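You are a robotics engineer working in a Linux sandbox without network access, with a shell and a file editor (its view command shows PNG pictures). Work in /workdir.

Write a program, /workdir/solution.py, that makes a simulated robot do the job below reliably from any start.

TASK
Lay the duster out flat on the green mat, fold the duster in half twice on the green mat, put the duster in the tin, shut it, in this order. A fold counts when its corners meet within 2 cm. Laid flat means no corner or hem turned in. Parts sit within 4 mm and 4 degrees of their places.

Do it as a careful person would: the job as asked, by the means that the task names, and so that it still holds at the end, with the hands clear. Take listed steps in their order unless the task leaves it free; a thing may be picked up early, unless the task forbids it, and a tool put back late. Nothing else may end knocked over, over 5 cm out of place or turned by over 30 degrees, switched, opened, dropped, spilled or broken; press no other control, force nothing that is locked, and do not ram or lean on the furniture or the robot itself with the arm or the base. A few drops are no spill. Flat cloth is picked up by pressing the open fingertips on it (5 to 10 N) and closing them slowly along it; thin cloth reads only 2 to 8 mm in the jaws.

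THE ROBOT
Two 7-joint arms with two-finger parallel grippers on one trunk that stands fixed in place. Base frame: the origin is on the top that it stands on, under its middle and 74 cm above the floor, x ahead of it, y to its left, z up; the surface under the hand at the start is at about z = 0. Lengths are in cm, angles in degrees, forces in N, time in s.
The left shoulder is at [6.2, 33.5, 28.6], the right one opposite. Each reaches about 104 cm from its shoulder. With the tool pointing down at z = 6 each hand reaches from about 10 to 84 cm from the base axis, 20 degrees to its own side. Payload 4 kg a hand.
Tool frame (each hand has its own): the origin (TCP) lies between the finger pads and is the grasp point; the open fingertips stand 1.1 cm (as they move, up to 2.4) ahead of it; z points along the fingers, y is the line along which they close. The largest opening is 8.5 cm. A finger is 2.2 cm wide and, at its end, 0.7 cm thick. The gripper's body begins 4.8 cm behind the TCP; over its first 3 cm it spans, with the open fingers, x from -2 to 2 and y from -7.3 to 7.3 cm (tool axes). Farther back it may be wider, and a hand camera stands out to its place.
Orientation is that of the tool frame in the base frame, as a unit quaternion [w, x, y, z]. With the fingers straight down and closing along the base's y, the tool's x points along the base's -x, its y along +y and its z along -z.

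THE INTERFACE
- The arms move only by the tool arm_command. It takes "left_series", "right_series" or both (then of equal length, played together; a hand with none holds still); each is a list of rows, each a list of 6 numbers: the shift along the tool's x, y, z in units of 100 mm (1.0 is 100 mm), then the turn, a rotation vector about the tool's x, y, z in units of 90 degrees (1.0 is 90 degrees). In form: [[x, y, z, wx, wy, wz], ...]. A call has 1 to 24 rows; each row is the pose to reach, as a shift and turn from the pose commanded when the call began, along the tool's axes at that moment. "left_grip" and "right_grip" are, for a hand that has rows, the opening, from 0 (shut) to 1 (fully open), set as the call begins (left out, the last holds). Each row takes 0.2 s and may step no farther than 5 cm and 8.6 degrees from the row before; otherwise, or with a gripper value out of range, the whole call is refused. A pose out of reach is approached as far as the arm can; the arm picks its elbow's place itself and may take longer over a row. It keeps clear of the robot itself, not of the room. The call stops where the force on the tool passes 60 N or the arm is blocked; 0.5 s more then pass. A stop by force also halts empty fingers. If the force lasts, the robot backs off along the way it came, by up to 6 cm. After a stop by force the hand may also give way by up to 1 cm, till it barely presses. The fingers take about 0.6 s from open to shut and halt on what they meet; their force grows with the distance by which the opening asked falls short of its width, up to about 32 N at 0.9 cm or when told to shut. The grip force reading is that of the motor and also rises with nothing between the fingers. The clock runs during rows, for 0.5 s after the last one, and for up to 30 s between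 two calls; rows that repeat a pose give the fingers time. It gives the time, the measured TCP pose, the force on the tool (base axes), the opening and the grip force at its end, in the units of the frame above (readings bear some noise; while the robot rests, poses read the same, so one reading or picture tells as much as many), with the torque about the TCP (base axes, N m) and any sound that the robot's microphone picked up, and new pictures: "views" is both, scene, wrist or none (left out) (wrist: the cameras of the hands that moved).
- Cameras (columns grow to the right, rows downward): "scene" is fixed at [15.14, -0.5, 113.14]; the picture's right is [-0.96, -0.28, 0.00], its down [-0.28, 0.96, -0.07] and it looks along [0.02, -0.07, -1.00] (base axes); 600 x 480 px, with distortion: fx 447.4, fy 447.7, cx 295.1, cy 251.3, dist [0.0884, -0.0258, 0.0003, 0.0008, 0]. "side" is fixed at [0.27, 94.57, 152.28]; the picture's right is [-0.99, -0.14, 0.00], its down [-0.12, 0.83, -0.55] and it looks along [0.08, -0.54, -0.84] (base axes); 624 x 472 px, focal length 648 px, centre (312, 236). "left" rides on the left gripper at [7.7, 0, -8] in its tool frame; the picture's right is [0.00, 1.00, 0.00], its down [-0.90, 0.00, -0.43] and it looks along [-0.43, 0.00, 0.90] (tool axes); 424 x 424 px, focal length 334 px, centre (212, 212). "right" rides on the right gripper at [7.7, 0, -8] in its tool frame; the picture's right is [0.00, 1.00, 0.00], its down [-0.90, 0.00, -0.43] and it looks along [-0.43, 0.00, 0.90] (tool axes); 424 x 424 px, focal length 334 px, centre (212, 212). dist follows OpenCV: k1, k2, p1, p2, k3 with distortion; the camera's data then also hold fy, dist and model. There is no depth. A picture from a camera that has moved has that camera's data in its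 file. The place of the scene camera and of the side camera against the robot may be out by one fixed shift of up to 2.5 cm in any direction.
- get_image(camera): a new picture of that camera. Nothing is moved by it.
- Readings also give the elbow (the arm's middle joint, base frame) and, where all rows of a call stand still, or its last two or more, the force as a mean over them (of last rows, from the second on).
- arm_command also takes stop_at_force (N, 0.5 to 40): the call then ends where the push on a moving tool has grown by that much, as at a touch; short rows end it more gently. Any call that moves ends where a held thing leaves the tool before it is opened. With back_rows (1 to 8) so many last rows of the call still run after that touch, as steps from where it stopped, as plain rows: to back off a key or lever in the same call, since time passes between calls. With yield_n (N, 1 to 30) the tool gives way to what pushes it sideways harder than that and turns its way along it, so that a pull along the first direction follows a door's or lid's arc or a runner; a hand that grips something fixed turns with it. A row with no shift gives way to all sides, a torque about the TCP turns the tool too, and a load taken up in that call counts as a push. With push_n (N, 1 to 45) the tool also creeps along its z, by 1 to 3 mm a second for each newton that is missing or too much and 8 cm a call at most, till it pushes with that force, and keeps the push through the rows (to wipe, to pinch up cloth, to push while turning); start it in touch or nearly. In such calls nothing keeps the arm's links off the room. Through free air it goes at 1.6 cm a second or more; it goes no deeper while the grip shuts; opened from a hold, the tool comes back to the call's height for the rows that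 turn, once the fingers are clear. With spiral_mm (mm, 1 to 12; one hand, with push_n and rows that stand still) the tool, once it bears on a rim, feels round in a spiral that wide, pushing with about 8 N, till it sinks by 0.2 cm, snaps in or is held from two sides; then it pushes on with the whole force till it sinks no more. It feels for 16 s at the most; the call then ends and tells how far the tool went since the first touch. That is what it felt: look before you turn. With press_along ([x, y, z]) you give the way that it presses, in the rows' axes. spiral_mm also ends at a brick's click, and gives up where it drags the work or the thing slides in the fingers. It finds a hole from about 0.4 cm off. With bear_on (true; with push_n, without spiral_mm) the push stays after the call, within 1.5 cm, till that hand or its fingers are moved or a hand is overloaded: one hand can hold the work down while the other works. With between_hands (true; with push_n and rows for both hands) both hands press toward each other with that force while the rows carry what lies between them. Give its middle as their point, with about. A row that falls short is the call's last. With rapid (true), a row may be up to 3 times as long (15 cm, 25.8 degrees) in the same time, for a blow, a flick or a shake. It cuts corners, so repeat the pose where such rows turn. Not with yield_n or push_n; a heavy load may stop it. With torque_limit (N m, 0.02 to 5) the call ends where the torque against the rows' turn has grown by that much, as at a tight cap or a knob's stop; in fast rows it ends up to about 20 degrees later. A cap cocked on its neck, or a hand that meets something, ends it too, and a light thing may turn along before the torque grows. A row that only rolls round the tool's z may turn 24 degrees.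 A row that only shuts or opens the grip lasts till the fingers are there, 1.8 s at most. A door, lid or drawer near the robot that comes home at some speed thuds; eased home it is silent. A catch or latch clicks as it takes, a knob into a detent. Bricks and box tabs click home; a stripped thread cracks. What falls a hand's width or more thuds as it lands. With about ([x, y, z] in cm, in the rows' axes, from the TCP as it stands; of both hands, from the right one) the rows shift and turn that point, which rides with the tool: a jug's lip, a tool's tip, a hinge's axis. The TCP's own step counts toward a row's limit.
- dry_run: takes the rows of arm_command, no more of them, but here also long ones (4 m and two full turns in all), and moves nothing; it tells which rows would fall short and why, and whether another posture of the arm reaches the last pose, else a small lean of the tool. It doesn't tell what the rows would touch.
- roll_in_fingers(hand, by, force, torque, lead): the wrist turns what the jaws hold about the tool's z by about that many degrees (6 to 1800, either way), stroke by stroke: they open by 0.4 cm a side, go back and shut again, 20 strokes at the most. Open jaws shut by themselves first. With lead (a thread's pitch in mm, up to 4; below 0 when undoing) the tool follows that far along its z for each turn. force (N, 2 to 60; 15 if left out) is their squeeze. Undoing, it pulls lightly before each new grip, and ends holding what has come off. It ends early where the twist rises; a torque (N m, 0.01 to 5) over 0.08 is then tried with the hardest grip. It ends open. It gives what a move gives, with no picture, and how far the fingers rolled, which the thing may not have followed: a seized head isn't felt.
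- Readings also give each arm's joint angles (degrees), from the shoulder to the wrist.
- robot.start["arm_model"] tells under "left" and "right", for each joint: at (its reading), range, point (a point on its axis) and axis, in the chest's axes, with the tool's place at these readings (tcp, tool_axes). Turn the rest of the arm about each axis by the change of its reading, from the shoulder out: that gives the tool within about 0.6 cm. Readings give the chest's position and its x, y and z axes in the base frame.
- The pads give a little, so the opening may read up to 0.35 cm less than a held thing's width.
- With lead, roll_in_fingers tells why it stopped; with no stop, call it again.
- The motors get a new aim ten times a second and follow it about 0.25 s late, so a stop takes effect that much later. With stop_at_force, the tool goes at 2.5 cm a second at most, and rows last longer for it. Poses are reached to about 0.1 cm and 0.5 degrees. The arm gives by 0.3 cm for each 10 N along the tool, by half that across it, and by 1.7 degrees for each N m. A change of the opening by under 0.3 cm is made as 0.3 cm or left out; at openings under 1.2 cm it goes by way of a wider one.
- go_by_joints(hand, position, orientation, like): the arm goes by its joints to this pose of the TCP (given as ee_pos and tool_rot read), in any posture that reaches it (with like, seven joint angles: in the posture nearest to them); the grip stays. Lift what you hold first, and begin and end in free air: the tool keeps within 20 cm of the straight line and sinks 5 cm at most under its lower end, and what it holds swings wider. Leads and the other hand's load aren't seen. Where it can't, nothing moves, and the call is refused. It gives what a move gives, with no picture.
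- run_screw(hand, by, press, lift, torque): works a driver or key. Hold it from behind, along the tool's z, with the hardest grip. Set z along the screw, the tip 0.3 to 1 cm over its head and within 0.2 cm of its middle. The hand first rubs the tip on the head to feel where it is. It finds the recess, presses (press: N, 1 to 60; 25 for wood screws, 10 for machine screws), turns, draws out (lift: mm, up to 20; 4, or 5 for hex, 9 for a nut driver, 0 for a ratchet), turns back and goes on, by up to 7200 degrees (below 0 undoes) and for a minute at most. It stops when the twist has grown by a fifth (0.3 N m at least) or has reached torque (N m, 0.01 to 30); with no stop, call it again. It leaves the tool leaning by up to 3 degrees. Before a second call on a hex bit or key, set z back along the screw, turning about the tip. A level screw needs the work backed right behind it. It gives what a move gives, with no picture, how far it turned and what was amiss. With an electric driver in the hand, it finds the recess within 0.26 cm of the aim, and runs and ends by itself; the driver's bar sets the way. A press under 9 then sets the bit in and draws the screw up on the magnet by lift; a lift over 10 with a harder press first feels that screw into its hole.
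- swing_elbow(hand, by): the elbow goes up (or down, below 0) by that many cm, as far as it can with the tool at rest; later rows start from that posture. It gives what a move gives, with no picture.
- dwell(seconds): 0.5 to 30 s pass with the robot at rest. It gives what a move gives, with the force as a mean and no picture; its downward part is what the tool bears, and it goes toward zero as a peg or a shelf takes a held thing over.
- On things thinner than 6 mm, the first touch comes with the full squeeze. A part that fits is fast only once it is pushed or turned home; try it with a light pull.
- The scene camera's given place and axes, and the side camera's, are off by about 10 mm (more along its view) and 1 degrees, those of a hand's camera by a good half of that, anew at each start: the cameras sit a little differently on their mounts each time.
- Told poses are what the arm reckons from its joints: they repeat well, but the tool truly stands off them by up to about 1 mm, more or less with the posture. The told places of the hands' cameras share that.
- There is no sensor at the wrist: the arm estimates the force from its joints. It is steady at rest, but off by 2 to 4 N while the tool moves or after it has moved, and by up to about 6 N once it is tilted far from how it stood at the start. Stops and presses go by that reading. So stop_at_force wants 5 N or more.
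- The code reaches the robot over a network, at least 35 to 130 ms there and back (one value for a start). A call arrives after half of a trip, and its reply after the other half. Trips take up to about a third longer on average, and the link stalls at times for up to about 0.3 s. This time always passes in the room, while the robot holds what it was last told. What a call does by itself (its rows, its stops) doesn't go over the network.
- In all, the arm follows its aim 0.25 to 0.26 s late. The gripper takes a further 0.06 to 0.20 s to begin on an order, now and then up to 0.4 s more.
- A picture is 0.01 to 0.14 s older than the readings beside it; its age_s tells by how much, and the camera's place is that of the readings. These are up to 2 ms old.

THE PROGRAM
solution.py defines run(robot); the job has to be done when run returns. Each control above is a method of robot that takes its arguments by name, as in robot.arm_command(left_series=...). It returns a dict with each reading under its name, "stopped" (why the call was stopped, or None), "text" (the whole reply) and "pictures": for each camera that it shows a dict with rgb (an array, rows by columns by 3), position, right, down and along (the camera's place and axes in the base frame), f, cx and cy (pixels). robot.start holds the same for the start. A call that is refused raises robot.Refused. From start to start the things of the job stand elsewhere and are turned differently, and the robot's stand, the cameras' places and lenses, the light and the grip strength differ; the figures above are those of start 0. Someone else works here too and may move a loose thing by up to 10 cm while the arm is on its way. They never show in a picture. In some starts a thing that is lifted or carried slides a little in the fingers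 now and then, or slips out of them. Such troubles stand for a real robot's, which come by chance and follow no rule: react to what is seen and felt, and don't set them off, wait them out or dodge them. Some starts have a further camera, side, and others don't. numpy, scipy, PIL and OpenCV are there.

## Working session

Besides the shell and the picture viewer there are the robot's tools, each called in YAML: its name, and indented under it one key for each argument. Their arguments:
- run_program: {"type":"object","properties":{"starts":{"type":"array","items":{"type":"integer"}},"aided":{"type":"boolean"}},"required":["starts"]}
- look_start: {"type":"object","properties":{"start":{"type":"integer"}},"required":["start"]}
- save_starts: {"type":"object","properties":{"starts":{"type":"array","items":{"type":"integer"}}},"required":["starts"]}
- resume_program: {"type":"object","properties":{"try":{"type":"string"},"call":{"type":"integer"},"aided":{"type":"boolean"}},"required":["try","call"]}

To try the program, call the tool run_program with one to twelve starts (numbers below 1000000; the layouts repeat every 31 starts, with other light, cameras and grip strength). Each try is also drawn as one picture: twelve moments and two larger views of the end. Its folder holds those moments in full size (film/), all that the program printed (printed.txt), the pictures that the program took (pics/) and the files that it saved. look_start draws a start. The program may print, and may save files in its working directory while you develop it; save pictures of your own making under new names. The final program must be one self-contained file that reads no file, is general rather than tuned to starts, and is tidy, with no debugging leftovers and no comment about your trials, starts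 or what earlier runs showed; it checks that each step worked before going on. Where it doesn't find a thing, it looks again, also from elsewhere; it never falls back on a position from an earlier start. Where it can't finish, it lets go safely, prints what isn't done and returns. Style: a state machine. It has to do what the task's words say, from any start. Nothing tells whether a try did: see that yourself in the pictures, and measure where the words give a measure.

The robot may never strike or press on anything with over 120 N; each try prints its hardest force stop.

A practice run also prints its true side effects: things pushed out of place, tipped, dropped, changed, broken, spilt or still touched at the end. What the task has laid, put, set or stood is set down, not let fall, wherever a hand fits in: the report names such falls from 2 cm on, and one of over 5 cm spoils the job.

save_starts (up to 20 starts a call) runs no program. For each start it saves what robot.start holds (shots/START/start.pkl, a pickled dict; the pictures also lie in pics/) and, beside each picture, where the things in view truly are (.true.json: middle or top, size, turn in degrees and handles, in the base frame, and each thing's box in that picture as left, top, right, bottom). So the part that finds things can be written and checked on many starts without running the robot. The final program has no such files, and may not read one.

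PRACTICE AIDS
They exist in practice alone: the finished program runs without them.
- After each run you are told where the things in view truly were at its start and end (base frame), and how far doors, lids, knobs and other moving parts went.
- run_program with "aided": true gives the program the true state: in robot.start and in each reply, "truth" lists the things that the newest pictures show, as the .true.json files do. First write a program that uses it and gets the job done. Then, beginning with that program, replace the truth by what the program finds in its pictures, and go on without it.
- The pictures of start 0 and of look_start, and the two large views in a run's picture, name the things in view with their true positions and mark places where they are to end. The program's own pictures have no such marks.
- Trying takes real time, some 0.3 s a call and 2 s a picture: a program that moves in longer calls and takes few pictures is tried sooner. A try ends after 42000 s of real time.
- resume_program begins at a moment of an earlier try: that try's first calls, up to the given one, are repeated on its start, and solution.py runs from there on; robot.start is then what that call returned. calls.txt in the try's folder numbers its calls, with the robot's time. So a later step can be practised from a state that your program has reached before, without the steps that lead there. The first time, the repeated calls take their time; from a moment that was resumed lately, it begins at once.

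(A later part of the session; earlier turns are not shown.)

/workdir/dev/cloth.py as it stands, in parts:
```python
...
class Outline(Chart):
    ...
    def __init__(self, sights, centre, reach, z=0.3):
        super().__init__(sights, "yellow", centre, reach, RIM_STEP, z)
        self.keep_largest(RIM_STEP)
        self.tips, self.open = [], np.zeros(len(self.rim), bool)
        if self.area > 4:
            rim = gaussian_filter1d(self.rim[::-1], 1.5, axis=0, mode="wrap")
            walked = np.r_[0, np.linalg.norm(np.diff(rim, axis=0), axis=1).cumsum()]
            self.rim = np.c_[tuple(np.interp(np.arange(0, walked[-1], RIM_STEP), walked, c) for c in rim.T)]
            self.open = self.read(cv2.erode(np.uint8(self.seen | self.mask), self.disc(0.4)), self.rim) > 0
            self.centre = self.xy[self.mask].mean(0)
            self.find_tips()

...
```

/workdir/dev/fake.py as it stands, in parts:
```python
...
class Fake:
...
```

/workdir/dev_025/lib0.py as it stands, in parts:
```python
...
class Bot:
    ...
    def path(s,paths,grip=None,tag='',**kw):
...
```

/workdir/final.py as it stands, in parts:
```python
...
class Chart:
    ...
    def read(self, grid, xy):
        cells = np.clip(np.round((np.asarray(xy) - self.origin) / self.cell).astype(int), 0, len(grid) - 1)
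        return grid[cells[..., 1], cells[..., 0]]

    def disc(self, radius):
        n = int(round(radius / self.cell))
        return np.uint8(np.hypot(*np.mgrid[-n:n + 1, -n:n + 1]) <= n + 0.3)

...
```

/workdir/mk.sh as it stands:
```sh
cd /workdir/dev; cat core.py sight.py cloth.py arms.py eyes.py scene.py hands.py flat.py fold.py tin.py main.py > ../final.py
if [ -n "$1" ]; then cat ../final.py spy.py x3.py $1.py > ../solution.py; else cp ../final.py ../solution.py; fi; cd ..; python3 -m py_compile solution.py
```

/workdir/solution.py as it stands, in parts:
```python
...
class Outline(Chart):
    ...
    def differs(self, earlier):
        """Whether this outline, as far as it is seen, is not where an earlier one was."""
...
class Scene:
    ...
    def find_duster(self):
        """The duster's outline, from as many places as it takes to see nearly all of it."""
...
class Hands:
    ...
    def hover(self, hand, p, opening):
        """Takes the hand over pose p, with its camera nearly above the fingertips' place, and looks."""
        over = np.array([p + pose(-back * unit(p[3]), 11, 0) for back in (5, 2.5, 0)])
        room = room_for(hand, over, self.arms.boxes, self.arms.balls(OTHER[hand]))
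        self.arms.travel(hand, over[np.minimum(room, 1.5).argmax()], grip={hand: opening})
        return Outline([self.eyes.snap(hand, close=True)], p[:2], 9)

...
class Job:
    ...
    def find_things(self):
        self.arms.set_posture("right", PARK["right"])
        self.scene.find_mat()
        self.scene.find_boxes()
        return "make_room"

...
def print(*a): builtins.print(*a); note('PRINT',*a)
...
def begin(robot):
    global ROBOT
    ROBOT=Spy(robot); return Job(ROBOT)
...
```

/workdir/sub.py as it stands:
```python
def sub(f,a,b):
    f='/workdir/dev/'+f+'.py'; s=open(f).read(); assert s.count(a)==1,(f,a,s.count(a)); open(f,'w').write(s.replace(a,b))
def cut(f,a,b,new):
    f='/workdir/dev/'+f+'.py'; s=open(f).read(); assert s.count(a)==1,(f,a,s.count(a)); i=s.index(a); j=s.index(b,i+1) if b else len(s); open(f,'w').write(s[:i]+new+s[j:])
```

```bash
cd /workdir && grep -nE '^(== flaws|== find_d|>> |STATE|PRINT|== hover|== differs|== misfit)' runs/fake_start0/log.txt | sed -n 24,62p | cut -c1-230
```

```text
312:== find_duster [.] -> Outline(a0.990 open1.00 [Tip([13.4, -3.6] 61 q0.99) Tip([39.9, 4.9] 153 q0.98) Tip([31.3, 31.3] -117 q0.98) Tip([5.0, 22.7] -27 q0.98)])
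313:== flaws [[Tip([5.0, 22.7] 333 q0.99) Tip([13.4, -3.6] 423 q1.00) Tip([39.9, 4.9] 513 q0.99) Tip([31.3, 31.3] 603 q0.99)]] -> [-0.10 0.10]
314:>> place [. R([22.43, 13.82] 108.0 [27.8, 27.8] t0.0) [Tip([5.0, 22.7] 333 q0.99) Tip([13.4, -3.6] 423 q1.00) Tip([39.9, 4.9] 513 q0.99) Tip([31.3, 31.3] 603 q0.99)]]
316:>> tug [. Tip([5.0, 22.7] 333 q0.99) [-7.1, 1.9] 1.12]
326:== hover [. right [7.8, 21.2, 0.3, -27.0, 1.8, -0.9] 2.00] -> Outline(a0.157 open0.83 [Tip([5.0, 22.7] -27 q0.99)])
327:== differs [] -> False
340:STATE spread after call 105 t 153.0
365:== find_duster [.] -> Outline(a0.980 open0.92 [Tip([32.2, 5.7] 151 q0.98) Tip([24.6, 32.4] -120 q1.00) Tip([-2.1, 24.8] -30 q0.98)])
366:== flaws [[Tip([-2.1, 24.8] 331 q0.99) Tip([5.5, -1.9] 421 q0.00) Tip([32.2, 5.7] 511 q0.99) Tip([24.6, 32.4] 601 q1.01)]] -> [-0.11 0.06]
367:>> place [. R([15.05, 15.25] 105.9 [27.8, 27.8] t0.0) [Tip([-2.1, 24.8] 331 q0.99) Tip([5.5, -1.9] 421 q0.00) Tip([32.2, 5.7] 511 q0.99) Tip([24.6, 32.4] 601 q1.01)]]
369:>> tug [. Tip([24.6, 32.4] 601 q1.01) [-0.5, 1.3] 3.25]
378:== hover [. right [23.1, 29.6, 0.3, 60.9, -1.0, -1.7] 2.00] -> Outline(a0.157 open0.80 [Tip([24.7, 32.4] -120 q1.00)])
379:== differs [] -> False
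390:STATE spread after call 118 t 177.0
417:== find_duster [.] -> Outline(a0.986 open0.93 [Tip([33.2, 7.5] 154 q0.99) Tip([24.1, 33.6] -115 q1.00) Tip([-2.2, 24.5] -25 q1.00)])
418:== flaws [[Tip([24.1, 33.6] 244 q1.01) Tip([-2.2, 24.5] 334 q1.01) Tip([7.1, -1.5] 424 q0.00) Tip([33.2, 7.5] 514 q1.00)]] -> [0.07 0.15]
419:STATE fold_once after call 125 t 193.2
420:>> take [Pair(c0.5 along19 {right:Tip([2.4, 11.5] 19 q0.00) left:Tip([28.7, 20.6] 199 q0.00)} {left:[26.8, 19.9, 0.5, -160.9, 9.5, 3.3] right:[4.3, 12.2, 0.3, 19.1, 1.9, 0.7]})]
421:>> take [. right [4.3, 12.2, 0.3, 19.1, 1.9, 0.7] Tip([2.4, 11.5] 19 q0.00) [2.00 3.60 7.50 0 False False]]
430:== hover [. right [4.3, 12.2, 0.3, 19.1, 1.9, 0.7] 3.60] -> Outline(a0.165 open0.59 [])
431:== differs [] -> False
453:>> take [. left [26.8, 19.9, 0.5, -160.9, 9.5, 3.3] Tip([28.7, 20.6] 199 q0.00) [2.00 3.60 7.50 0 False False]]
464:== hover [. left [26.8, 19.9, 0.5, -160.9, 9.5, 3.3] 3.60] -> Outline(a0.226 open0.72 [])
495:>> release [Pair(c0.5 along90 {right:Tip([2.4, 11.5] 19 q0.00) left:Tip([28.7, 20.6] 199 q0.00)} {left:[26.8, 19.9, 0.5, -160.9, 9.5, 3.3] right:[4.3, 12.2, 0.3, 19.1, 1.9, 0.7]}) 0.00]
502:STATE fold_twice after call 154
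517:== find_duster [.] -> Outline(a0.515 open1.00 [Tip([30.6, -0.5] 135 q0.99) Tip([31.0, 27.5] -135 q0.99) Tip([16.8, 27.8] -45 q0.99) Tip([16.4, -0.4] 45 q0.99)])
518:== misfit [R([23.7, 13.59] -0.9 [14.1, 27.8] t0.0)] -> [0.00 0.24]
519:>> V0
520:>> take [Pair(c1.0 along-1 {right:Tip([16.6, 13.7] -1 q0.00) left:Tip([30.9, 13.5] 179 q0.00)} {left:[28.9, 13.5, 0.4, -0.9, 4.0, -0.1] right:[18.0, 13.7, 0.3, 99.1, -0.3, 2.0]})]
521:>> take [. right [18.0, 13.7, 0.3, 99.1, -0.3, 2.0] Tip([16.6, 13.7] -1 q0.00) [1.40 4.40 7.00 90 True True]]
530:== hover [. right [18.0, 13.7, 0.3, 99.1, -0.3, 2.0] 4.40] -> Outline(a0.193 open0.74 [])
531:== differs [] -> True
532:PRINT fold_twice: the duster is not where it was
533:>> let_go [.]
538:STATE fold_twice after call 163
547:== find_duster [.] -> Outline(a0.515 open1.00 [Tip([30.6, -0.5] 136 q0.98) Tip([31.0, 27.5] -134 q1.00) Tip([16.8, 27.7] -45 q1.00) Tip([16.4, -0.3] 45 q0.99)])
548:== misfit [R([23.7, 13.6] -0.8 [14.1, 27.8] t0.0)] -> [0.00 0.21]
549:>> V0
550:>> take [Pair(c0.9 along-0 {right:Tip([16.6, 13.7] -1 q0.00) left:Tip([30.8, 13.5] 179 q0.00)} {left:[28.8, 13.6, 0.4, -0.8, 4.0, -0.1] right:[18.0, 13.6, 0.4, 79.2, -0.8, -3.9]})]
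```

```bash
cd /workdir && cat > /tmp/d.py <<'E'
import sys,os; sys.path[:0]=['/workdir','/workdir/dev']; os.environ['V']='1'
import solution as S, fake, numpy as np, cv2
os.makedirs('/workdir/runs/fake_start0',exist_ok=True); os.chdir('/workdir/runs/fake_start0')
f=fake.Fake(0,S,[23.7,13.6,0,14.1,27.8]); job=S.begin(f); job.find_things(); job.scene.duster=np.array([23,13.]); o=job.scene.find_duster()
c=job.hands.hover('right',np.array([18.0, 13.7, 0.3, 99.1, -0.3, 2.0]),4.4)
im=np.dstack([c.mask*255,c.seen*120,0*c.mask]).astype(np.uint8)
for p,k in zip(c.rim,c.open):
    q=((p-c.origin)/c.cell).astype(int); im[q[1],q[0]]=(255,255,255) if k else (0,0,255)
cv2.imwrite('/workdir/m.png',np.hstack([cv2.resize(im,(424,424),interpolation=0),job.arms.reading['pictures']['right']['rgb'][...,::-1]])); print(c.differs(o))
E
python3 /tmp/d.py | tail -3
```

```text
STATE find_things 0 0
True
```

View /workdir/m.png

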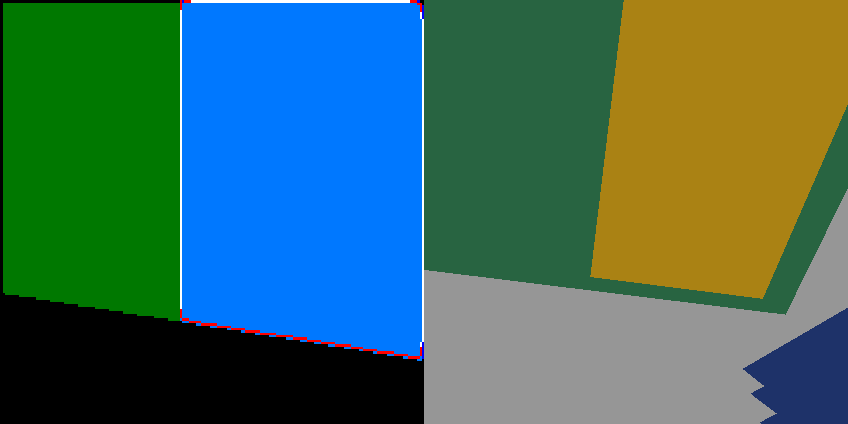

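```bash
cd /workdir && cat > e.py <<'E'
from sub import *
sub('cloth',"self.open = self.read(cv2.erode(np.uint8(self.seen | self.mask), self.disc(0.4)), self.rim) > 0","self.open = self.read(cv2.erode(np.uint8(self.seen | self.mask), self.disc(0.4), borderValue=0), self.rim) > 0")
E
python3 e.py; sh mk.sh fold2; cat > ff.sh <<'E'
for n in "$@"; do (V=1 timeout 550 python3 dev/fake.py $n 2>&1 | grep -v '^[0-9]' | sed 's/^STATE //' | cut -c1-150 | uniq | tail -22 | tr '\n' ';' > /tmp/f$n.txt) & done; wait; for n in "$@"; do echo "[$n] $(cat /tmp/f$n.txt)"; done
E
sh ff.sh 0 1 2 4 5 3
```

```text
[0] find_things 0 0;make_room 22 30.6;make_room 31 44.4;spread 33 47.0;spread 54 76.6;spread 91 136.4;spread 105 153.0;spread 118 177.0;fold_once 125 193.2;put_back 192 296.8;put_back 201 311.4;check_tin 227 356.0;shut 229 358.6;sim 379 cpu 26;
[1] find_things 0 0;make_room 22 30.6;make_room 31 44.2;spread 33 46.8;spread 54 76.8;spread 93 139.0;spread 107 156.4;spread 120 181.0;fold_once 127 197.2;put_back 200 309.0;put_back 209 323.4;check_tin 231 358.2;shut 233 360.4;sim 378 cpu 26;
[2] find_things 0 0;make_room 22 30.6;make_room 31 44.0;spread 33 46.6;spread 53 77.0;spread 91 141.4;spread 104 164.4;fold_once 110 176.4;put_back 176 276.6;put_back 185 290.8;check_tin 211 334.4;shut 213 336.6;sim 357 cpu 25;
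[4] find_things 0 0;make_room 22 30.6;make_room 31 44.0;spread 33 46.6;spread 54 76.0;spread 94 143.0;spread 107 164.4;spread 120 189.0;fold_once 127 205.2;put_back 187 293.0;put_back 197 305.0;check_tin 223 342.2;shut 225 344.4;sim 363 cpu 25;
[5] find_things 0 0;make_room 22 30.6;make_room 31 44.0;spread 33 46.6;spread 54 77.4;spread 91 138.0;spread 103 156.8;spread 116 181.4;fold_once 123 197.6;put_back 182 286.6;put_back 191 301.8;check_tin 213 337.4;shut 215 339.6;sim 359 cpu 25;
[3] find_things 0 0;make_room 22 30.6;make_room 31 44.8;spread 33 47.4;spread 53 76.8;spread 90 136.8;spread 104 153.8;spread 117 178.4;fold_once 124 194.6;put_back 191 299.2;put_back 200 314.2;check_tin 223 353.6;shut 225 355.8;sim 375 cpu 26;
```

run_program:
  starts: [0,1,2,3,4,5,6,8,14,15,19,23]
  aided: true

```text
start 0: the program ran to its end; ended at 719 s after 369 calls; force stops 0; side effects: none; picture: runs/030_start0/film.png
truly, at the start (base frame, cm): duster middle [10.2, -13.2, 2.0], its own corners [[6.0, -10.5, 0.1], [10.5, -23.5, 0.1], [14.7, -23.5, 0.1], [12.4, -1.9, 0.3]], 33% lying open; green mat top [15.0, 17.0, 0.2], turned -90.0 degrees; tin top [44.9, -7.2, 0.4], turned 54.0 degrees; tin middle [44.9, -7.2, 2.5], turned 54.0 degrees; tin lid middle [33.5, -42.2, 1.8], turned 7.0 degrees
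truly, at the end (base frame, cm): duster middle [23.8, 15.1, 0.7], its own corners [[9.3, 26.1, 0.3], [27.4, 29.8, 0.3], [33.9, 4.9, 0.7], [15.9, 0.6, 2.2]], 78% lying open; tin top [51.1, -17.3, 0.4], turned 54.0 degrees; tin middle [51.1, -17.3, 2.5], turned 54.0 degrees; tin lid middle [33.5, -42.2, 1.8], turned 7.0 degrees; new screen middle [24.0, 46.5, 1.3], turned -90.0 degrees; screen rest middle [23.5, 46.5, 0.6], turned -90.0 degrees; yellow scrap tray middle [8.0, 45.5, 1.3], turned -90.0 degrees; keypad phone leaflet middle [43.4, 64.0, 13.3], turned -90.0 degrees; red battery cover middle [17.5, 64.0, 2.4], turned -90.0 degrees
spread: the duster does not come into the fingers
ENOUGH

start 1: the program ran to its end; ended at 537 s after 274 calls; force stops 0; side effects: none; picture: runs/030_start1/film.png
truly, at the start (base frame, cm): duster middle [5.0, -14.7, 1.8], its own corners [[0.4, -10.9, 0.1], [0.7, -24.5, 0.1], [6.0, -25.1, 3.4], [10.7, -6.0, 0.1]], 35% lying open; green mat top [15.0, 17.0, 0.2], turned -90.0 degrees; tin top [43.7, -6.2, 0.5], turned 14.0 degrees; tin middle [43.8, -6.2, 2.6], turned 14.0 degrees; tin lid middle [40.9, -32.4, 1.8], turned -85.0 degrees
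truly, at the end (base frame, cm): duster middle [43.9, -5.3, 1.4], its own corners [[35.4, -2.9, 0.7], [36.6, 0.3, 2.2], [35.0, -2.1, 1.5], [38.1, -2.8, 0.6]], 27% lying open; green mat top [15.0, 17.0, 0.2], turned -90.0 degrees; tin top [43.9, -6.1, 0.5], turned 14.0 degrees; tin middle [43.9, -6.1, 2.6], turned 14.0 degrees; tin lid middle [43.9, -6.1, 6.2], turned -76.0 degrees; red battery cover middle [17.5, 64.0, 2.4], turned -90.0 degrees; inner frame middle [17.5, 64.0, 2.4], turned -90.0 degrees; keypad phone leaflet middle [43.4, 64.0, 13.3], turned -90.0 degrees; new screen middle [24.0, 46.5, 1.3], turned -90.0 degrees; screen rest middle [23.5, 46.5, 0.6], turned -90.0 degrees; yellow scrap tray middle [8.0, 45.5, 1.3], turned -90.0 degrees

start 2: the program ran to its end; ended at 796 s after 392 calls; force stops 0; side effects: pc cloth is still touched; picture: runs/030_start2/film.png
truly, at the start (base frame, cm): duster middle [5.7, -14.9, 1.7], its own corners [[2.1, -11.6, 0.1], [3.3, -24.8, 0.1], [6.3, -25.8, 1.2], [14.4, -6.0, 0.1]], 36% lying open; green mat top [15.0, 17.0, 0.2], turned -90.0 degrees; tin top [42.1, -11.9, 0.4], turned -159.0 degrees; tin middle [42.1, -11.9, 2.5], turned -159.0 degrees; tin lid middle [27.0, -42.7, 1.8], turned 136.0 degrees
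truly, at the end (base frame, cm): duster middle [22.6, 14.0, 0.4], its own corners [[34.1, 29.1, 1.3], [37.1, 4.5, 1.6], [11.0, -1.5, 1.3], [6.8, 25.6, 0.3]], 98% lying open; green mat top [15.0, 17.0, 0.2], turned -90.0 degrees; tin top [46.3, -20.0, 0.4], turned -159.0 degrees; tin middle [46.3, -20.0, 2.5], turned -159.0 degrees; tin lid middle [27.0, -42.7, 1.8], turned 136.0 degrees; new screen middle [24.0, 46.5, 1.3], turned -90.0 degrees; screen rest middle [23.5, 46.5, 0.6], turned -90.0 degrees; yellow scrap tray middle [8.0, 45.5, 1.3], turned -90.0 degrees; keypad phone leaflet middle [43.4, 64.0, 13.3], turned -90.0 degrees; red battery cover middle [17.5, 64.0, 2.4], turned -90.0 degrees
ENOUGH

start 3: the program ran to its end; ended at 815 s after 383 calls; force stops 0; side effects: none; picture: runs/030_start3/film.png
truly, at the start (base frame, cm): duster middle [9.8, -16.3, 1.7], its own corners [[6.0, -12.4, 0.1], [7.4, -27.2, 0.3], [13.6, -26.5, 0.1], [16.1, -3.4, 0.2]], 40% lying open; green mat top [15.0, 17.0, 0.2], turned -90.0 degrees; tin top [40.0, -9.5, 0.4], turned 107.0 degrees; tin middle [40.0, -9.5, 2.5], turned 107.0 degrees; tin lid middle [31.8, -34.5, 1.8], turned 77.0 degrees
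truly, at the end (base frame, cm): duster middle [20.3, 18.5, 0.7], its own corners [[4.7, 9.7, 1.3], [9.6, 21.7, 0.9], [34.6, 30.3, 1.4], [31.6, 5.1, 0.3]], 74% lying open; green mat top [15.0, 17.0, 0.2], turned -90.0 degrees; tin top [54.0, -9.3, 0.4], turned 91.0 degrees; tin middle [54.0, -9.3, 2.5], turned 91.0 degrees; tin lid middle [31.8, -34.5, 1.8], turned 77.0 degrees; new screen middle [24.0, 46.5, 1.3], turned -90.0 degrees; screen rest middle [23.5, 46.5, 0.6], turned -90.0 degrees; yellow scrap tray middle [8.0, 45.5, 1.3], turned -90.0 degrees; keypad phone leaflet middle [43.4, 64.0, 13.3], turned -90.0 degrees
spread: the duster slipped out of the fingers
ENOUGH

start 4: the program ran to its end; ended at 710 s after 367 calls; force stops 0; side effects: none; picture: runs/030_start4/film.png
truly, at the start (base frame, cm): duster middle [9.5, -15.5, 1.7], its own corners [[5.4, -13.0, 0.1], [11.1, -24.6, 0.6], [14.1, -25.8, 0.5], [13.3, -2.4, 0.1]], 39% lying open; green mat top [15.0, 17.0, 0.2], turned -90.0 degrees; tin top [41.3, -15.0, 0.4], turned -140.0 degrees; tin middle [41.3, -15.0, 2.5], turned -140.0 degrees; tin lid middle [27.8, -41.8, 1.8], turned -78.0 degrees
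truly, at the end (base frame, cm): duster middle [21.9, 15.2, 0.6], its own corners [[6.6, 23.3, 0.3], [31.7, 29.7, 1.6], [38.2, 4.8, 1.1], [12.2, 0.4, 0.8]], 90% lying open; green mat top [15.0, 17.0, 0.2], turned -90.0 degrees; tin top [47.3, -21.1, 0.4], turned -141.0 degrees; tin middle [47.3, -21.1, 2.5], turned -141.0 degrees; tin lid middle [27.8, -41.8, 1.8], turned -78.0 degrees; new screen middle [24.0, 46.5, 1.3], turned -90.0 degrees; screen rest middle [23.5, 46.5, 0.6], turned -90.0 degrees; yellow scrap tray middle [8.0, 45.5, 1.3], turned -90.0 degrees; keypad phone leaflet middle [43.4, 64.0, 13.3], turned -90.0 degrees; red battery cover middle [17.5, 64.0, 2.4], turned -90.0 degrees; inner frame middle [17.5, 64.0, 2.4], turned -90.0 degrees
spread: the duster slipped out of the fingers
fold_once: row 3 steps farther than a row can; nothing moved
ENOUGH

start 5: the program ran to its end; ended at 711 s after 353 calls; force stops 0; side effects: pc cloth is still touched; picture: runs/030_start5/film.png
truly, at the start (base frame, cm): duster middle [7.7, -16.3, 1.8], its own corners [[2.5, -15.2, 0.1], [7.8, -26.5, 0.1], [8.5, -26.4, 0.5], [12.1, -3.9, 0.1]], 30% lying open; green mat top [15.0, 17.0, 0.2], turned -90.0 degrees; tin top [45.0, -8.5, 0.4], turned -13.0 degrees; tin middle [45.0, -8.5, 2.5], turned -13.0 degrees; tin lid middle [37.2, -36.5, 1.8], turned -63.0 degrees
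truly, at the end (base frame, cm): duster middle [21.5, 15.4, 0.5], its own corners [[35.2, 3.0, 0.4], [10.9, 2.1, 2.0], [6.7, 28.2, 1.3], [30.8, 28.8, 0.3]], 92% lying open; green mat top [15.0, 17.0, 0.2], turned -90.0 degrees; tin top [53.1, -8.5, 0.4], turned 0.0 degrees; tin middle [53.1, -8.5, 2.5], turned 0.0 degrees; tin lid middle [37.2, -36.5, 1.8], turned -63.0 degrees; new screen middle [24.0, 46.5, 1.3], turned -90.0 degrees; screen rest middle [23.5, 46.5, 0.6], turned -90.0 degrees; yellow scrap tray middle [8.0, 45.5, 1.3], turned -90.0 degrees; keypad phone leaflet middle [43.4, 64.0, 13.3], turned -90.0 degrees; red battery cover middle [17.5, 64.0, 2.4], turned -90.0 degrees
ENOUGH

start 6: the program ran to its end; ended at 777 s after 368 calls; force stops 0; side effects: none; picture: runs/030_start6/film.png
truly, at the start (base frame, cm): duster middle [9.7, -14.6, 1.7], its own corners [[7.0, -12.4, 0.1], [9.1, -23.9, 0.1], [10.9, -25.6, 0.1], [14.6, -5.8, 0.1]], 33% lying open; green mat top [15.0, 17.0, 0.2], turned -90.0 degrees; tin top [38.6, -15.1, 0.4], turned -76.0 degrees; tin middle [38.6, -15.1, 2.5], turned -76.0 degrees; tin lid middle [33.2, -42.3, 1.8], turned 5.0 degrees
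truly, at the end (base frame, cm): duster middle [24.7, 16.3, 0.5], its own corners [[9.5, 27.5, 1.3], [14.1, 1.0, 0.3], [40.7, 6.0, 0.9], [32.6, 27.6, 0.8]], 92% lying open; green mat top [15.0, 17.0, 0.2], turned -90.0 degrees; tin top [40.7, -19.4, 0.4], turned -90.0 degrees; tin middle [40.7, -19.4, 2.5], turned -90.0 degrees; tin lid middle [33.2, -42.3, 1.8], turned 5.0 degrees; new screen middle [24.0, 46.5, 1.3], turned -90.0 degrees; screen rest middle [23.5, 46.5, 0.6], turned -90.0 degrees; yellow scrap tray middle [8.0, 45.5, 1.3], turned -90.0 degrees; keypad phone leaflet middle [43.4, 64.0, 13.3], turned -90.0 degrees; red battery cover middle [17.5, 64.0, 2.4], turned -90.0 degrees; red faceplate middle [17.5, 64.0, 1.9], turned -90.0 degrees; inner frame middle [17.5, 64.0, 2.4], turned -90.0 degrees
ENOUGH

start 8: the program ran to its end; ended at 448 s after 226 calls; force stops 0; side effects: none; picture: runs/030_start8/film.png
truly, at the start (base frame, cm): duster middle [9.6, -16.4, 2.0], its own corners [[4.8, -12.3, 0.2], [8.7, -26.4, 0.5], [11.3, -25.2, 2.4], [14.7, -4.0, 0.2]], 33% lying open; green mat top [15.0, 17.0, 0.2], turned -90.0 degrees; tin top [34.8, -1.2, 0.6], turned 165.0 degrees; tin middle [34.8, -1.2, 2.7], turned 165.0 degrees; tin lid middle [37.7, -36.8, 1.8], turned -156.0 degrees
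truly, at the end (base frame, cm): duster middle [34.4, -5.9, 2.1], its own corners [[35.4, 1.1, 0.7], [31.2, -12.5, 0.6], [26.4, -10.7, 1.6], [28.7, 3.9, 1.4]], 26% lying open; green mat top [15.0, 17.0, 0.2], turned -90.0 degrees; tin top [35.1, -6.7, 0.5], turned 166.0 degrees; tin middle [35.1, -6.7, 2.6], turned 166.0 degrees; tin lid middle [35.1, -6.7, 6.2], turned 166.0 degrees; keypad phone leaflet middle [43.4, 64.0, 13.3], turned -90.0 degrees; new screen middle [24.0, 46.5, 1.3], turned -90.0 degrees; screen rest middle [23.5, 46.5, 0.6], turned -90.0 degrees; yellow scrap tray middle [8.0, 45.5, 1.3], turned -90.0 degrees

start 14: the program ran to its end; ended at 622 s after 298 calls; force stops 0; side effects: none; picture: runs/030_start14/film.png
truly, at the start (base frame, cm): duster middle [11.2, -17.8, 1.9], its own corners [[6.4, -14.6, 0.1], [10.1, -27.7, 0.6], [17.0, -27.5, 0.2], [15.0, -5.8, 0.2]], 35% lying open; green mat top [15.0, 17.0, 0.2], turned -90.0 degrees; tin top [42.4, -2.8, 0.5], turned -135.0 degrees; tin middle [42.5, -2.8, 2.6], turned -135.0 degrees; tin lid middle [23.4, -43.1, 1.8], turned 97.0 degrees
truly, at the end (base frame, cm): duster middle [42.0, -3.7, 1.6], its own corners [[42.8, -8.1, 0.6], [39.4, -12.2, 1.4], [43.3, -13.1, 2.1], [42.9, -6.6, 1.5]], 26% lying open; green mat top [15.0, 17.0, 0.2], turned -90.0 degrees; tin top [42.5, -2.7, 0.5], turned -137.0 degrees; tin middle [42.5, -2.7, 2.6], turned -137.0 degrees; tin lid middle [42.5, -2.7, 6.2], turned 134.0 degrees; red battery cover middle [17.5, 64.0, 2.4], turned -90.0 degrees; inner frame middle [17.5, 64.0, 2.4], turned -90.0 degrees; keypad phone leaflet middle [43.4, 64.0, 13.3], turned -90.0 degrees; new screen middle [24.0, 46.5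, 1.3], turned -90.0 degrees; screen rest middle [23.5, 46.5, 0.6], turned -90.0 degrees; yellow scrap tray middle [8.0, 45.5, 1.3], turned -90.0 degrees

start 15: the program ran to its end; ended at 763 s after 379 calls; force stops 0; side effects: none; picture: runs/030_start15/film.png
truly, at the start (base frame, cm): duster middle [8.5, -16.4, 1.4], its own corners [[6.7, -13.1, 0.1], [5.7, -26.5, 0.1], [8.9, -26.9, 0.1], [12.5, -7.2, 0.1]], 32% lying open; green mat top [15.0, 17.0, 0.2], turned -90.0 degrees; tin top [40.8, -14.2, 0.4], turned -88.0 degrees; tin middle [40.8, -14.2, 2.5], turned -88.0 degrees; tin lid middle [41.6, -40.0, 1.8], turned 34.0 degrees
truly, at the end (base frame, cm): duster middle [22.3, 14.7, 0.5], its own corners [[7.7, 27.4, 1.0], [33.2, 28.4, 1.9], [36.6, 3.2, 1.6], [10.6, 1.1, 0.6]], 91% lying open; tin top [53.0, -16.2, 0.4], turned -90.0 degrees; tin middle [53.0, -16.2, 2.5], turned -90.0 degrees; tin lid middle [41.6, -40.0, 1.8], turned 34.0 degrees; new screen middle [24.0, 46.5, 1.3], turned -90.0 degrees; screen rest middle [23.5, 46.5, 0.6], turned -90.0 degrees; yellow scrap tray middle [8.0, 45.5, 1.3], turned -90.0 degrees; keypad phone leaflet middle [43.4, 64.0, 13.3], turned -90.0 degrees; red battery cover middle [17.5, 64.0, 2.4], turned -90.0 degrees; inner frame middle [17.5, 64.0, 2.4], turned -90.0 degrees
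spread: the duster slipped out of the fingers
ENOUGH

start 19: the program ran to its end; ended at 789 s after 392 calls; force stops 0; side effects: none; picture: runs/030_start19/film.png
truly, at the start (base frame, cm): duster middle [11.2, -17.8, 1.9], its own corners [[6.4, -14.6, 0.1], [10.1, -27.7, 0.6], [17.0, -27.5, 0.2], [15.0, -5.8, 0.2]], 35% lying open; green mat top [15.0, 17.0, 0.2], turned -90.0 degrees; tin top [32.1, -17.3, 0.4], turned -89.0 degrees; tin middle [32.1, -17.3, 2.5], turned -89.0 degrees; tin lid middle [29.7, -44.0, 1.8], turned 13.0 degrees
truly, at the end (base frame, cm): duster middle [16.7, 15.8, 0.4], its own corners [[32.6, 5.1, 0.3], [26.3, 31.3, 0.4], [1.2, 25.9, 0.3], [7.3, 0.6, 1.7]], 97% lying open; green mat top [15.0, 17.0, 0.2], turned -90.0 degrees; tin top [40.0, -21.4, 0.4], turned -89.0 degrees; tin middle [40.0, -21.4, 2.5], turned -89.0 degrees; tin lid middle [29.7, -44.0, 1.8], turned 13.0 degrees; keypad phone leaflet middle [43.4, 64.0, 13.3], turned -90.0 degrees; new screen middle [24.0, 46.5, 1.3], turned -90.0 degrees; screen rest middle [23.5, 46.5, 0.6], turned -90.0 degrees; yellow scrap tray middle [8.0, 45.5, 1.3], turned -90.0 degrees
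ENOUGH

start 23: the program ran to its end; ended at 517 s after 265 calls; force stops 0; side effects: none; picture: runs/030_start23/film.png
truly, at the start (base frame, cm): duster middle [4.2, -16.0, 2.0], its own corners [[-1.2, -15.0, 0.8], [3.2, -25.9, 0.1], [3.2, -25.8, 0.3], [8.8, -6.4, 0.1]], 22% lying open; green mat top [15.0, 17.0, 0.2], turned -90.0 degrees; tin top [35.8, -15.5, 0.4], turned 90.0 degrees; tin middle [35.8, -15.5, 2.5], turned 90.0 degrees; tin lid middle [42.3, -41.8, 1.8], turned 168.0 degrees
truly, at the end (base frame, cm): duster middle [36.6, -16.9, 2.0], its own corners [[31.3, -19.3, 0.9], [30.8, -22.3, 0.6], [31.8, -22.2, 0.7], [29.1, -21.1, 1.4]], 22% lying open; green mat top [15.0, 17.0, 0.2], turned -90.0 degrees; tin middle [36.0, -15.7, 2.5], turned 90.0 degrees; tin lid middle [36.0, -15.7, 6.1], turned -180.0 degrees; red battery cover middle [17.5, 64.0, 2.4], turned -90.0 degrees; inner frame middle [17.5, 64.0, 2.4], turned -90.0 degrees; keypad phone leaflet middle [43.4, 64.0, 13.3], turned -90.0 degrees; new screen middle [24.0, 46.5, 1.3], turned -90.0 degrees; screen rest middle [23.5, 46.5, 0.6], turned -90.0 degrees; yellow scrap tray middle [8.0, 45.5, 1.3], turned -90.0 degrees
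```

```bash
cd /workdir; cat st.py; python3 st.py 200 10 030_start0 030_start2 030_start3 030_start4
```

```text
# st.py SIZE COLS run[:from-to] ...: top-down picture at each find_duster, labelled with what followed
from off import *
import pickle,os
size,cols=int(sys.argv[1]),int(sys.argv[2]); cx,cy,reach=map(float,os.environ.get('A','20,14,27').split(',')); ims=[]
for run in sys.argv[3:]:
    lo,hi=0,9999
    if ':' in run: run,r=run.split(':'); lo,hi=map(int,r.split('-'))
    st=pickle.load(open(sorted(glob.glob(f'runs/{run}/state*.pk'))[-1],'rb')); items=[]; n=0; pics=[]; last=None
    for l in open(f'runs/{run}/log.txt'):
        m=re.match(r'(\d+) \w+ t=',l)
        if m:
            n=int(m[1])
            if "'wrist'" in l: pics.append(n)
        if l.startswith('STATE'): pics=[]
        if l.startswith('== find_duster'): last=[pics[-1],[],re.search(r'Outline\((a\S+)',l)[1]]; items.append(last)
        if last and re.match(r'>> (drag|lay|tug|\w+)|STATE (fold|check|stow|put)|PRINT',l) and l.split()[1] not in('take','trail','stretch','release','let_go','move_tin'): last[1].append(l.split()[1][:8] if l[0]!='P' else '!')
    for n,acts,area in items:
        if not lo<=n<=hi: continue
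        d=ld(run,n); r=R0(); r.start=d; a=Arms(r); c=[k for k in d['pictures'] if k in HANDS][0]; p=d['pictures'][c]
        s=Sight(p,st['gains'][c],st['fixes'][c],((),()),a.width(c)); s.rgb=p['rgb']; t={t['name']:t for t in d.get('truth',[])}.get('duster')
        o=Outline([s],(cx,cy) if not t or t['centre'][1]>-8 else t['centre'][:2],reach); o.rim=o.rim[:0]
        ims.append(draw(s,o,t and np.array(t['own_corners']),f"{run[9:]}.{n} {t and t['lies_open']} {area} {' '.join(acts)}",size))
    if os.environ.get('R'):
        while len(ims)%cols: ims.append(0*ims[0])
show(ims,cols)
```

View /workdir/m.png

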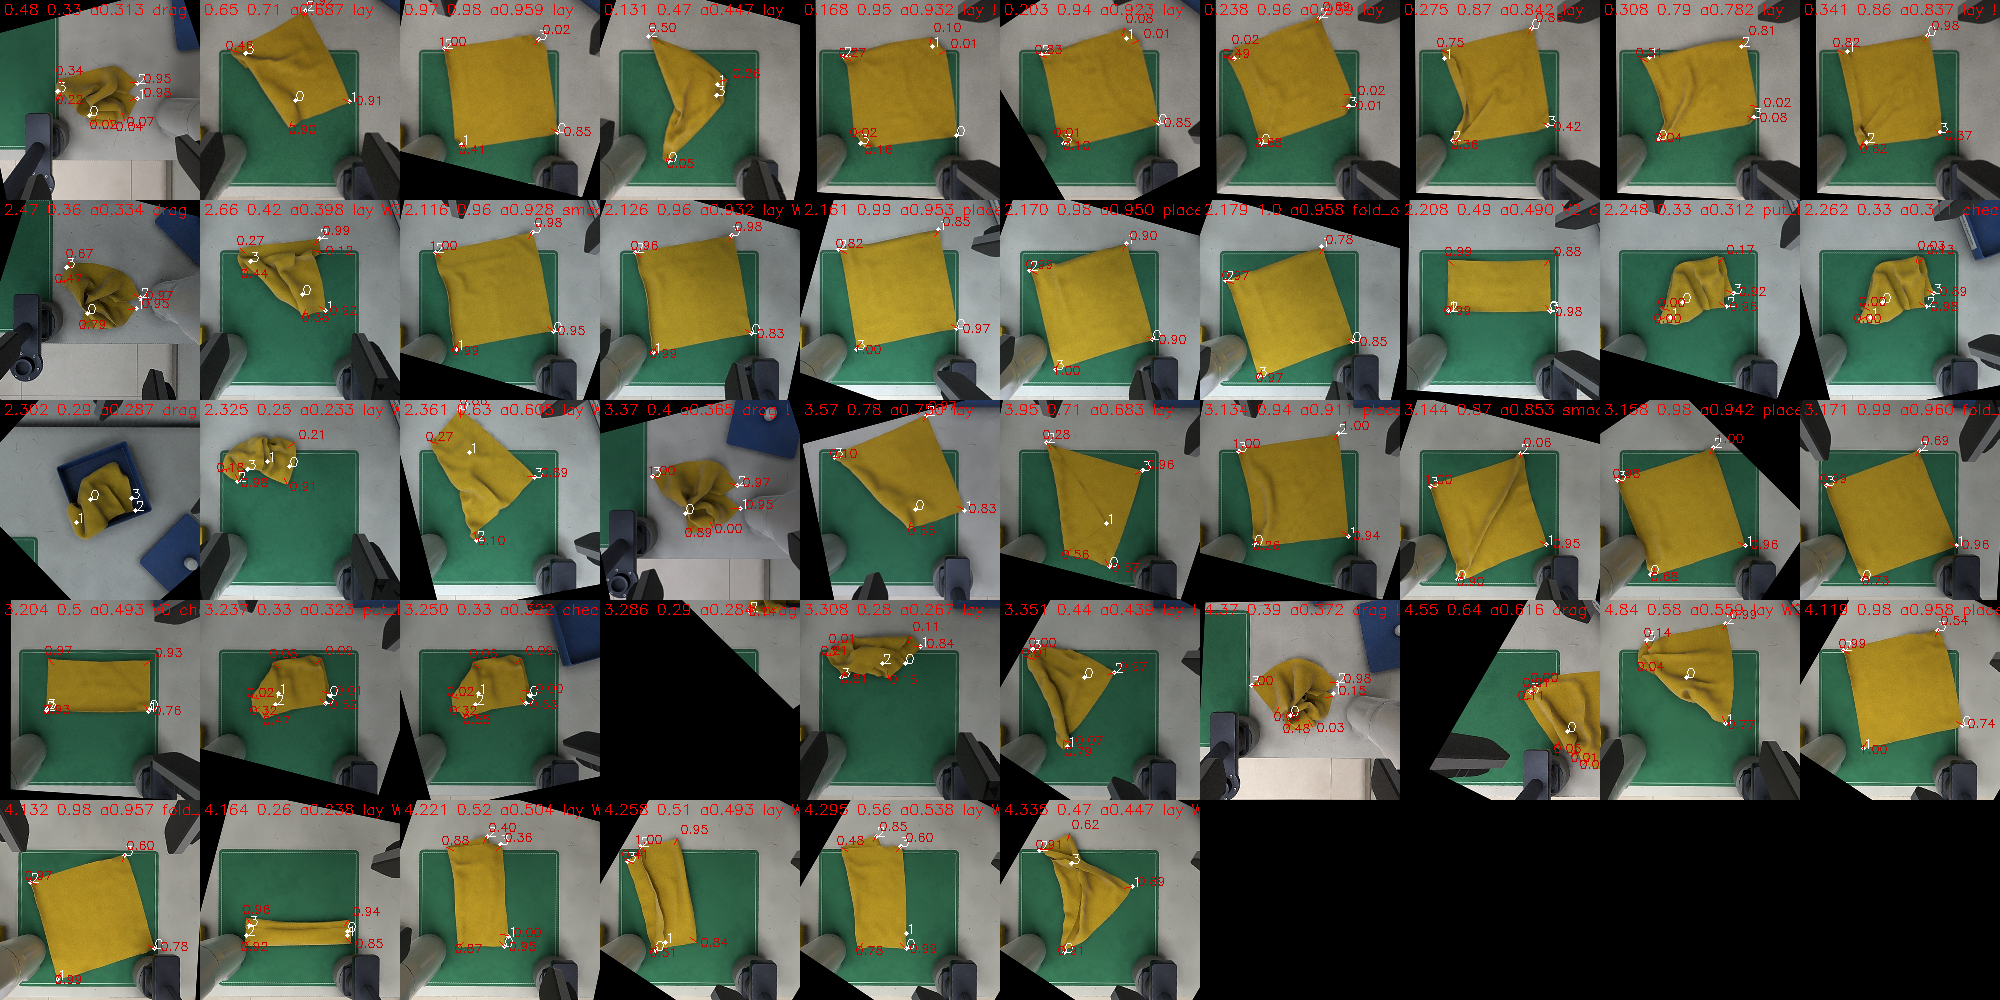

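```bash
cd /workdir && python3 st.py 200 10 030_start1 030_start8 030_start14 030_start23 030_start5
```

```text
(no output)
```

View /workdir/m.png

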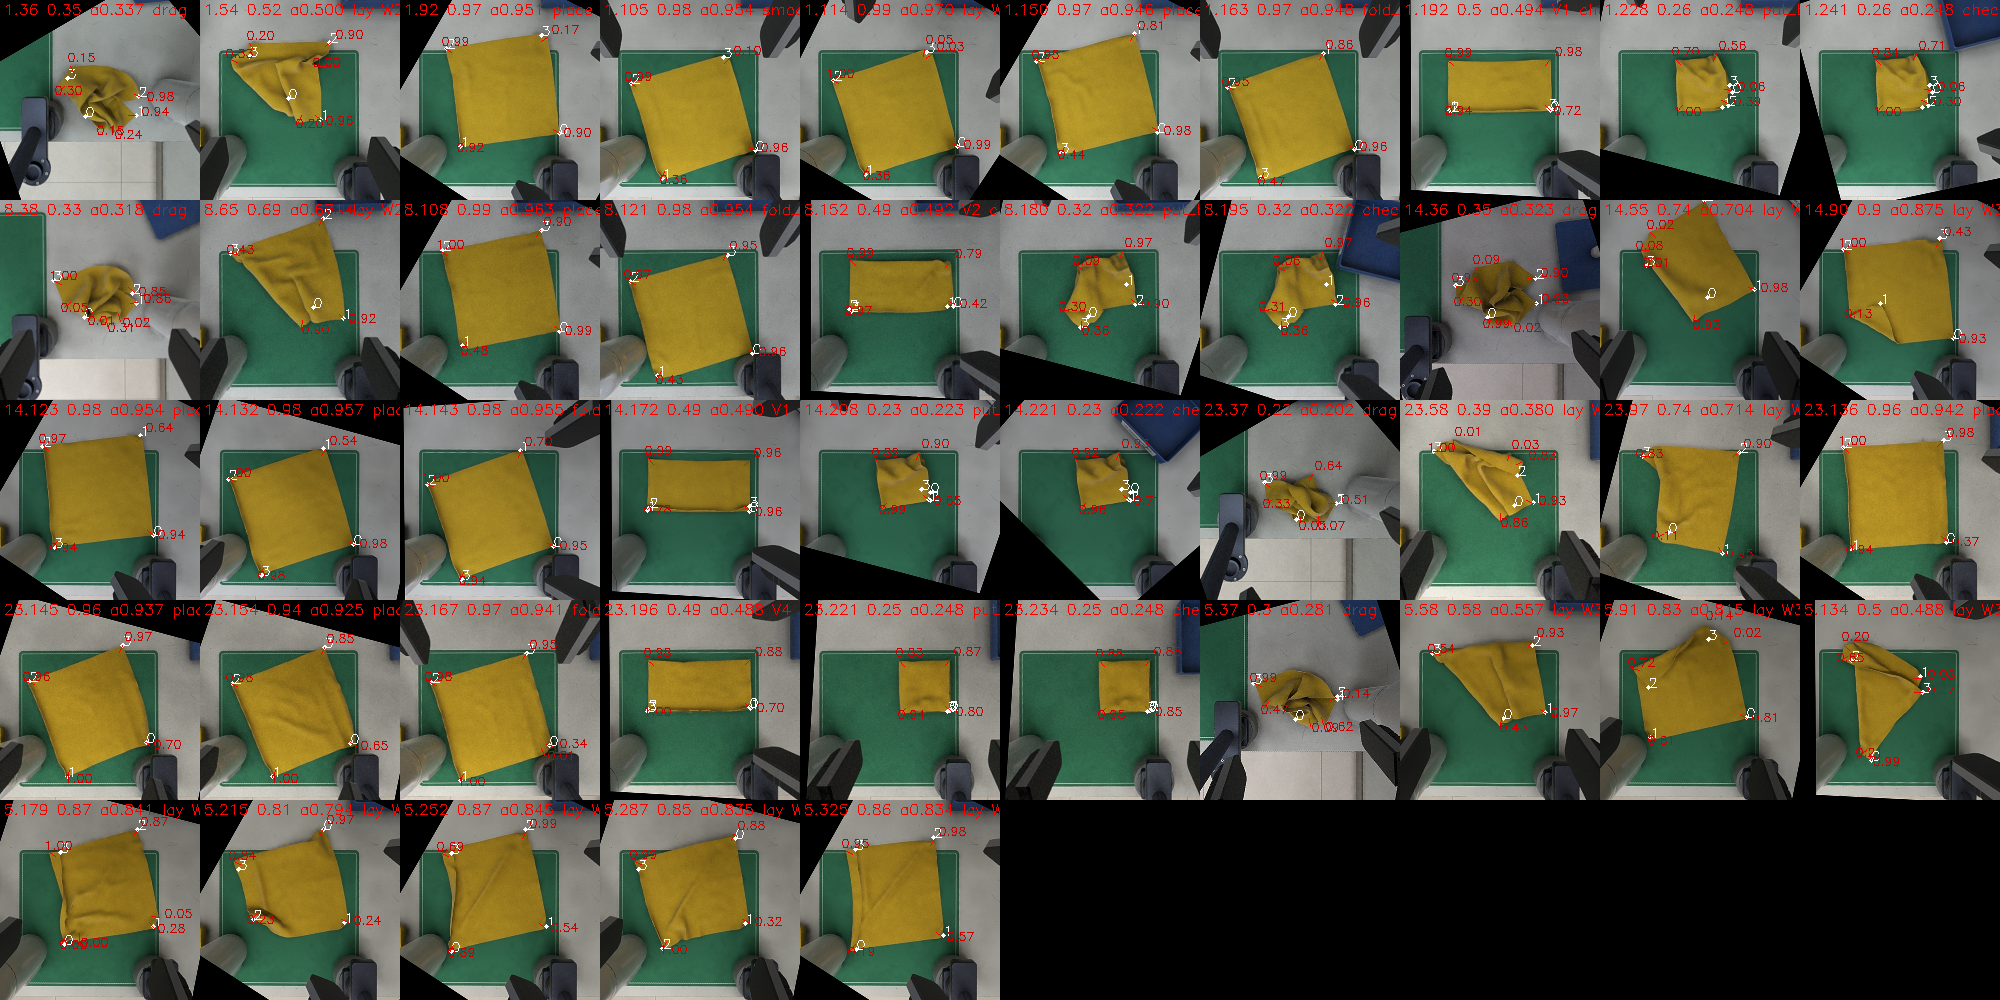

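```bash
cd /workdir && python3 st.py 240 8 030_start6 030_start15 030_start19
```

```text
(no output)
```

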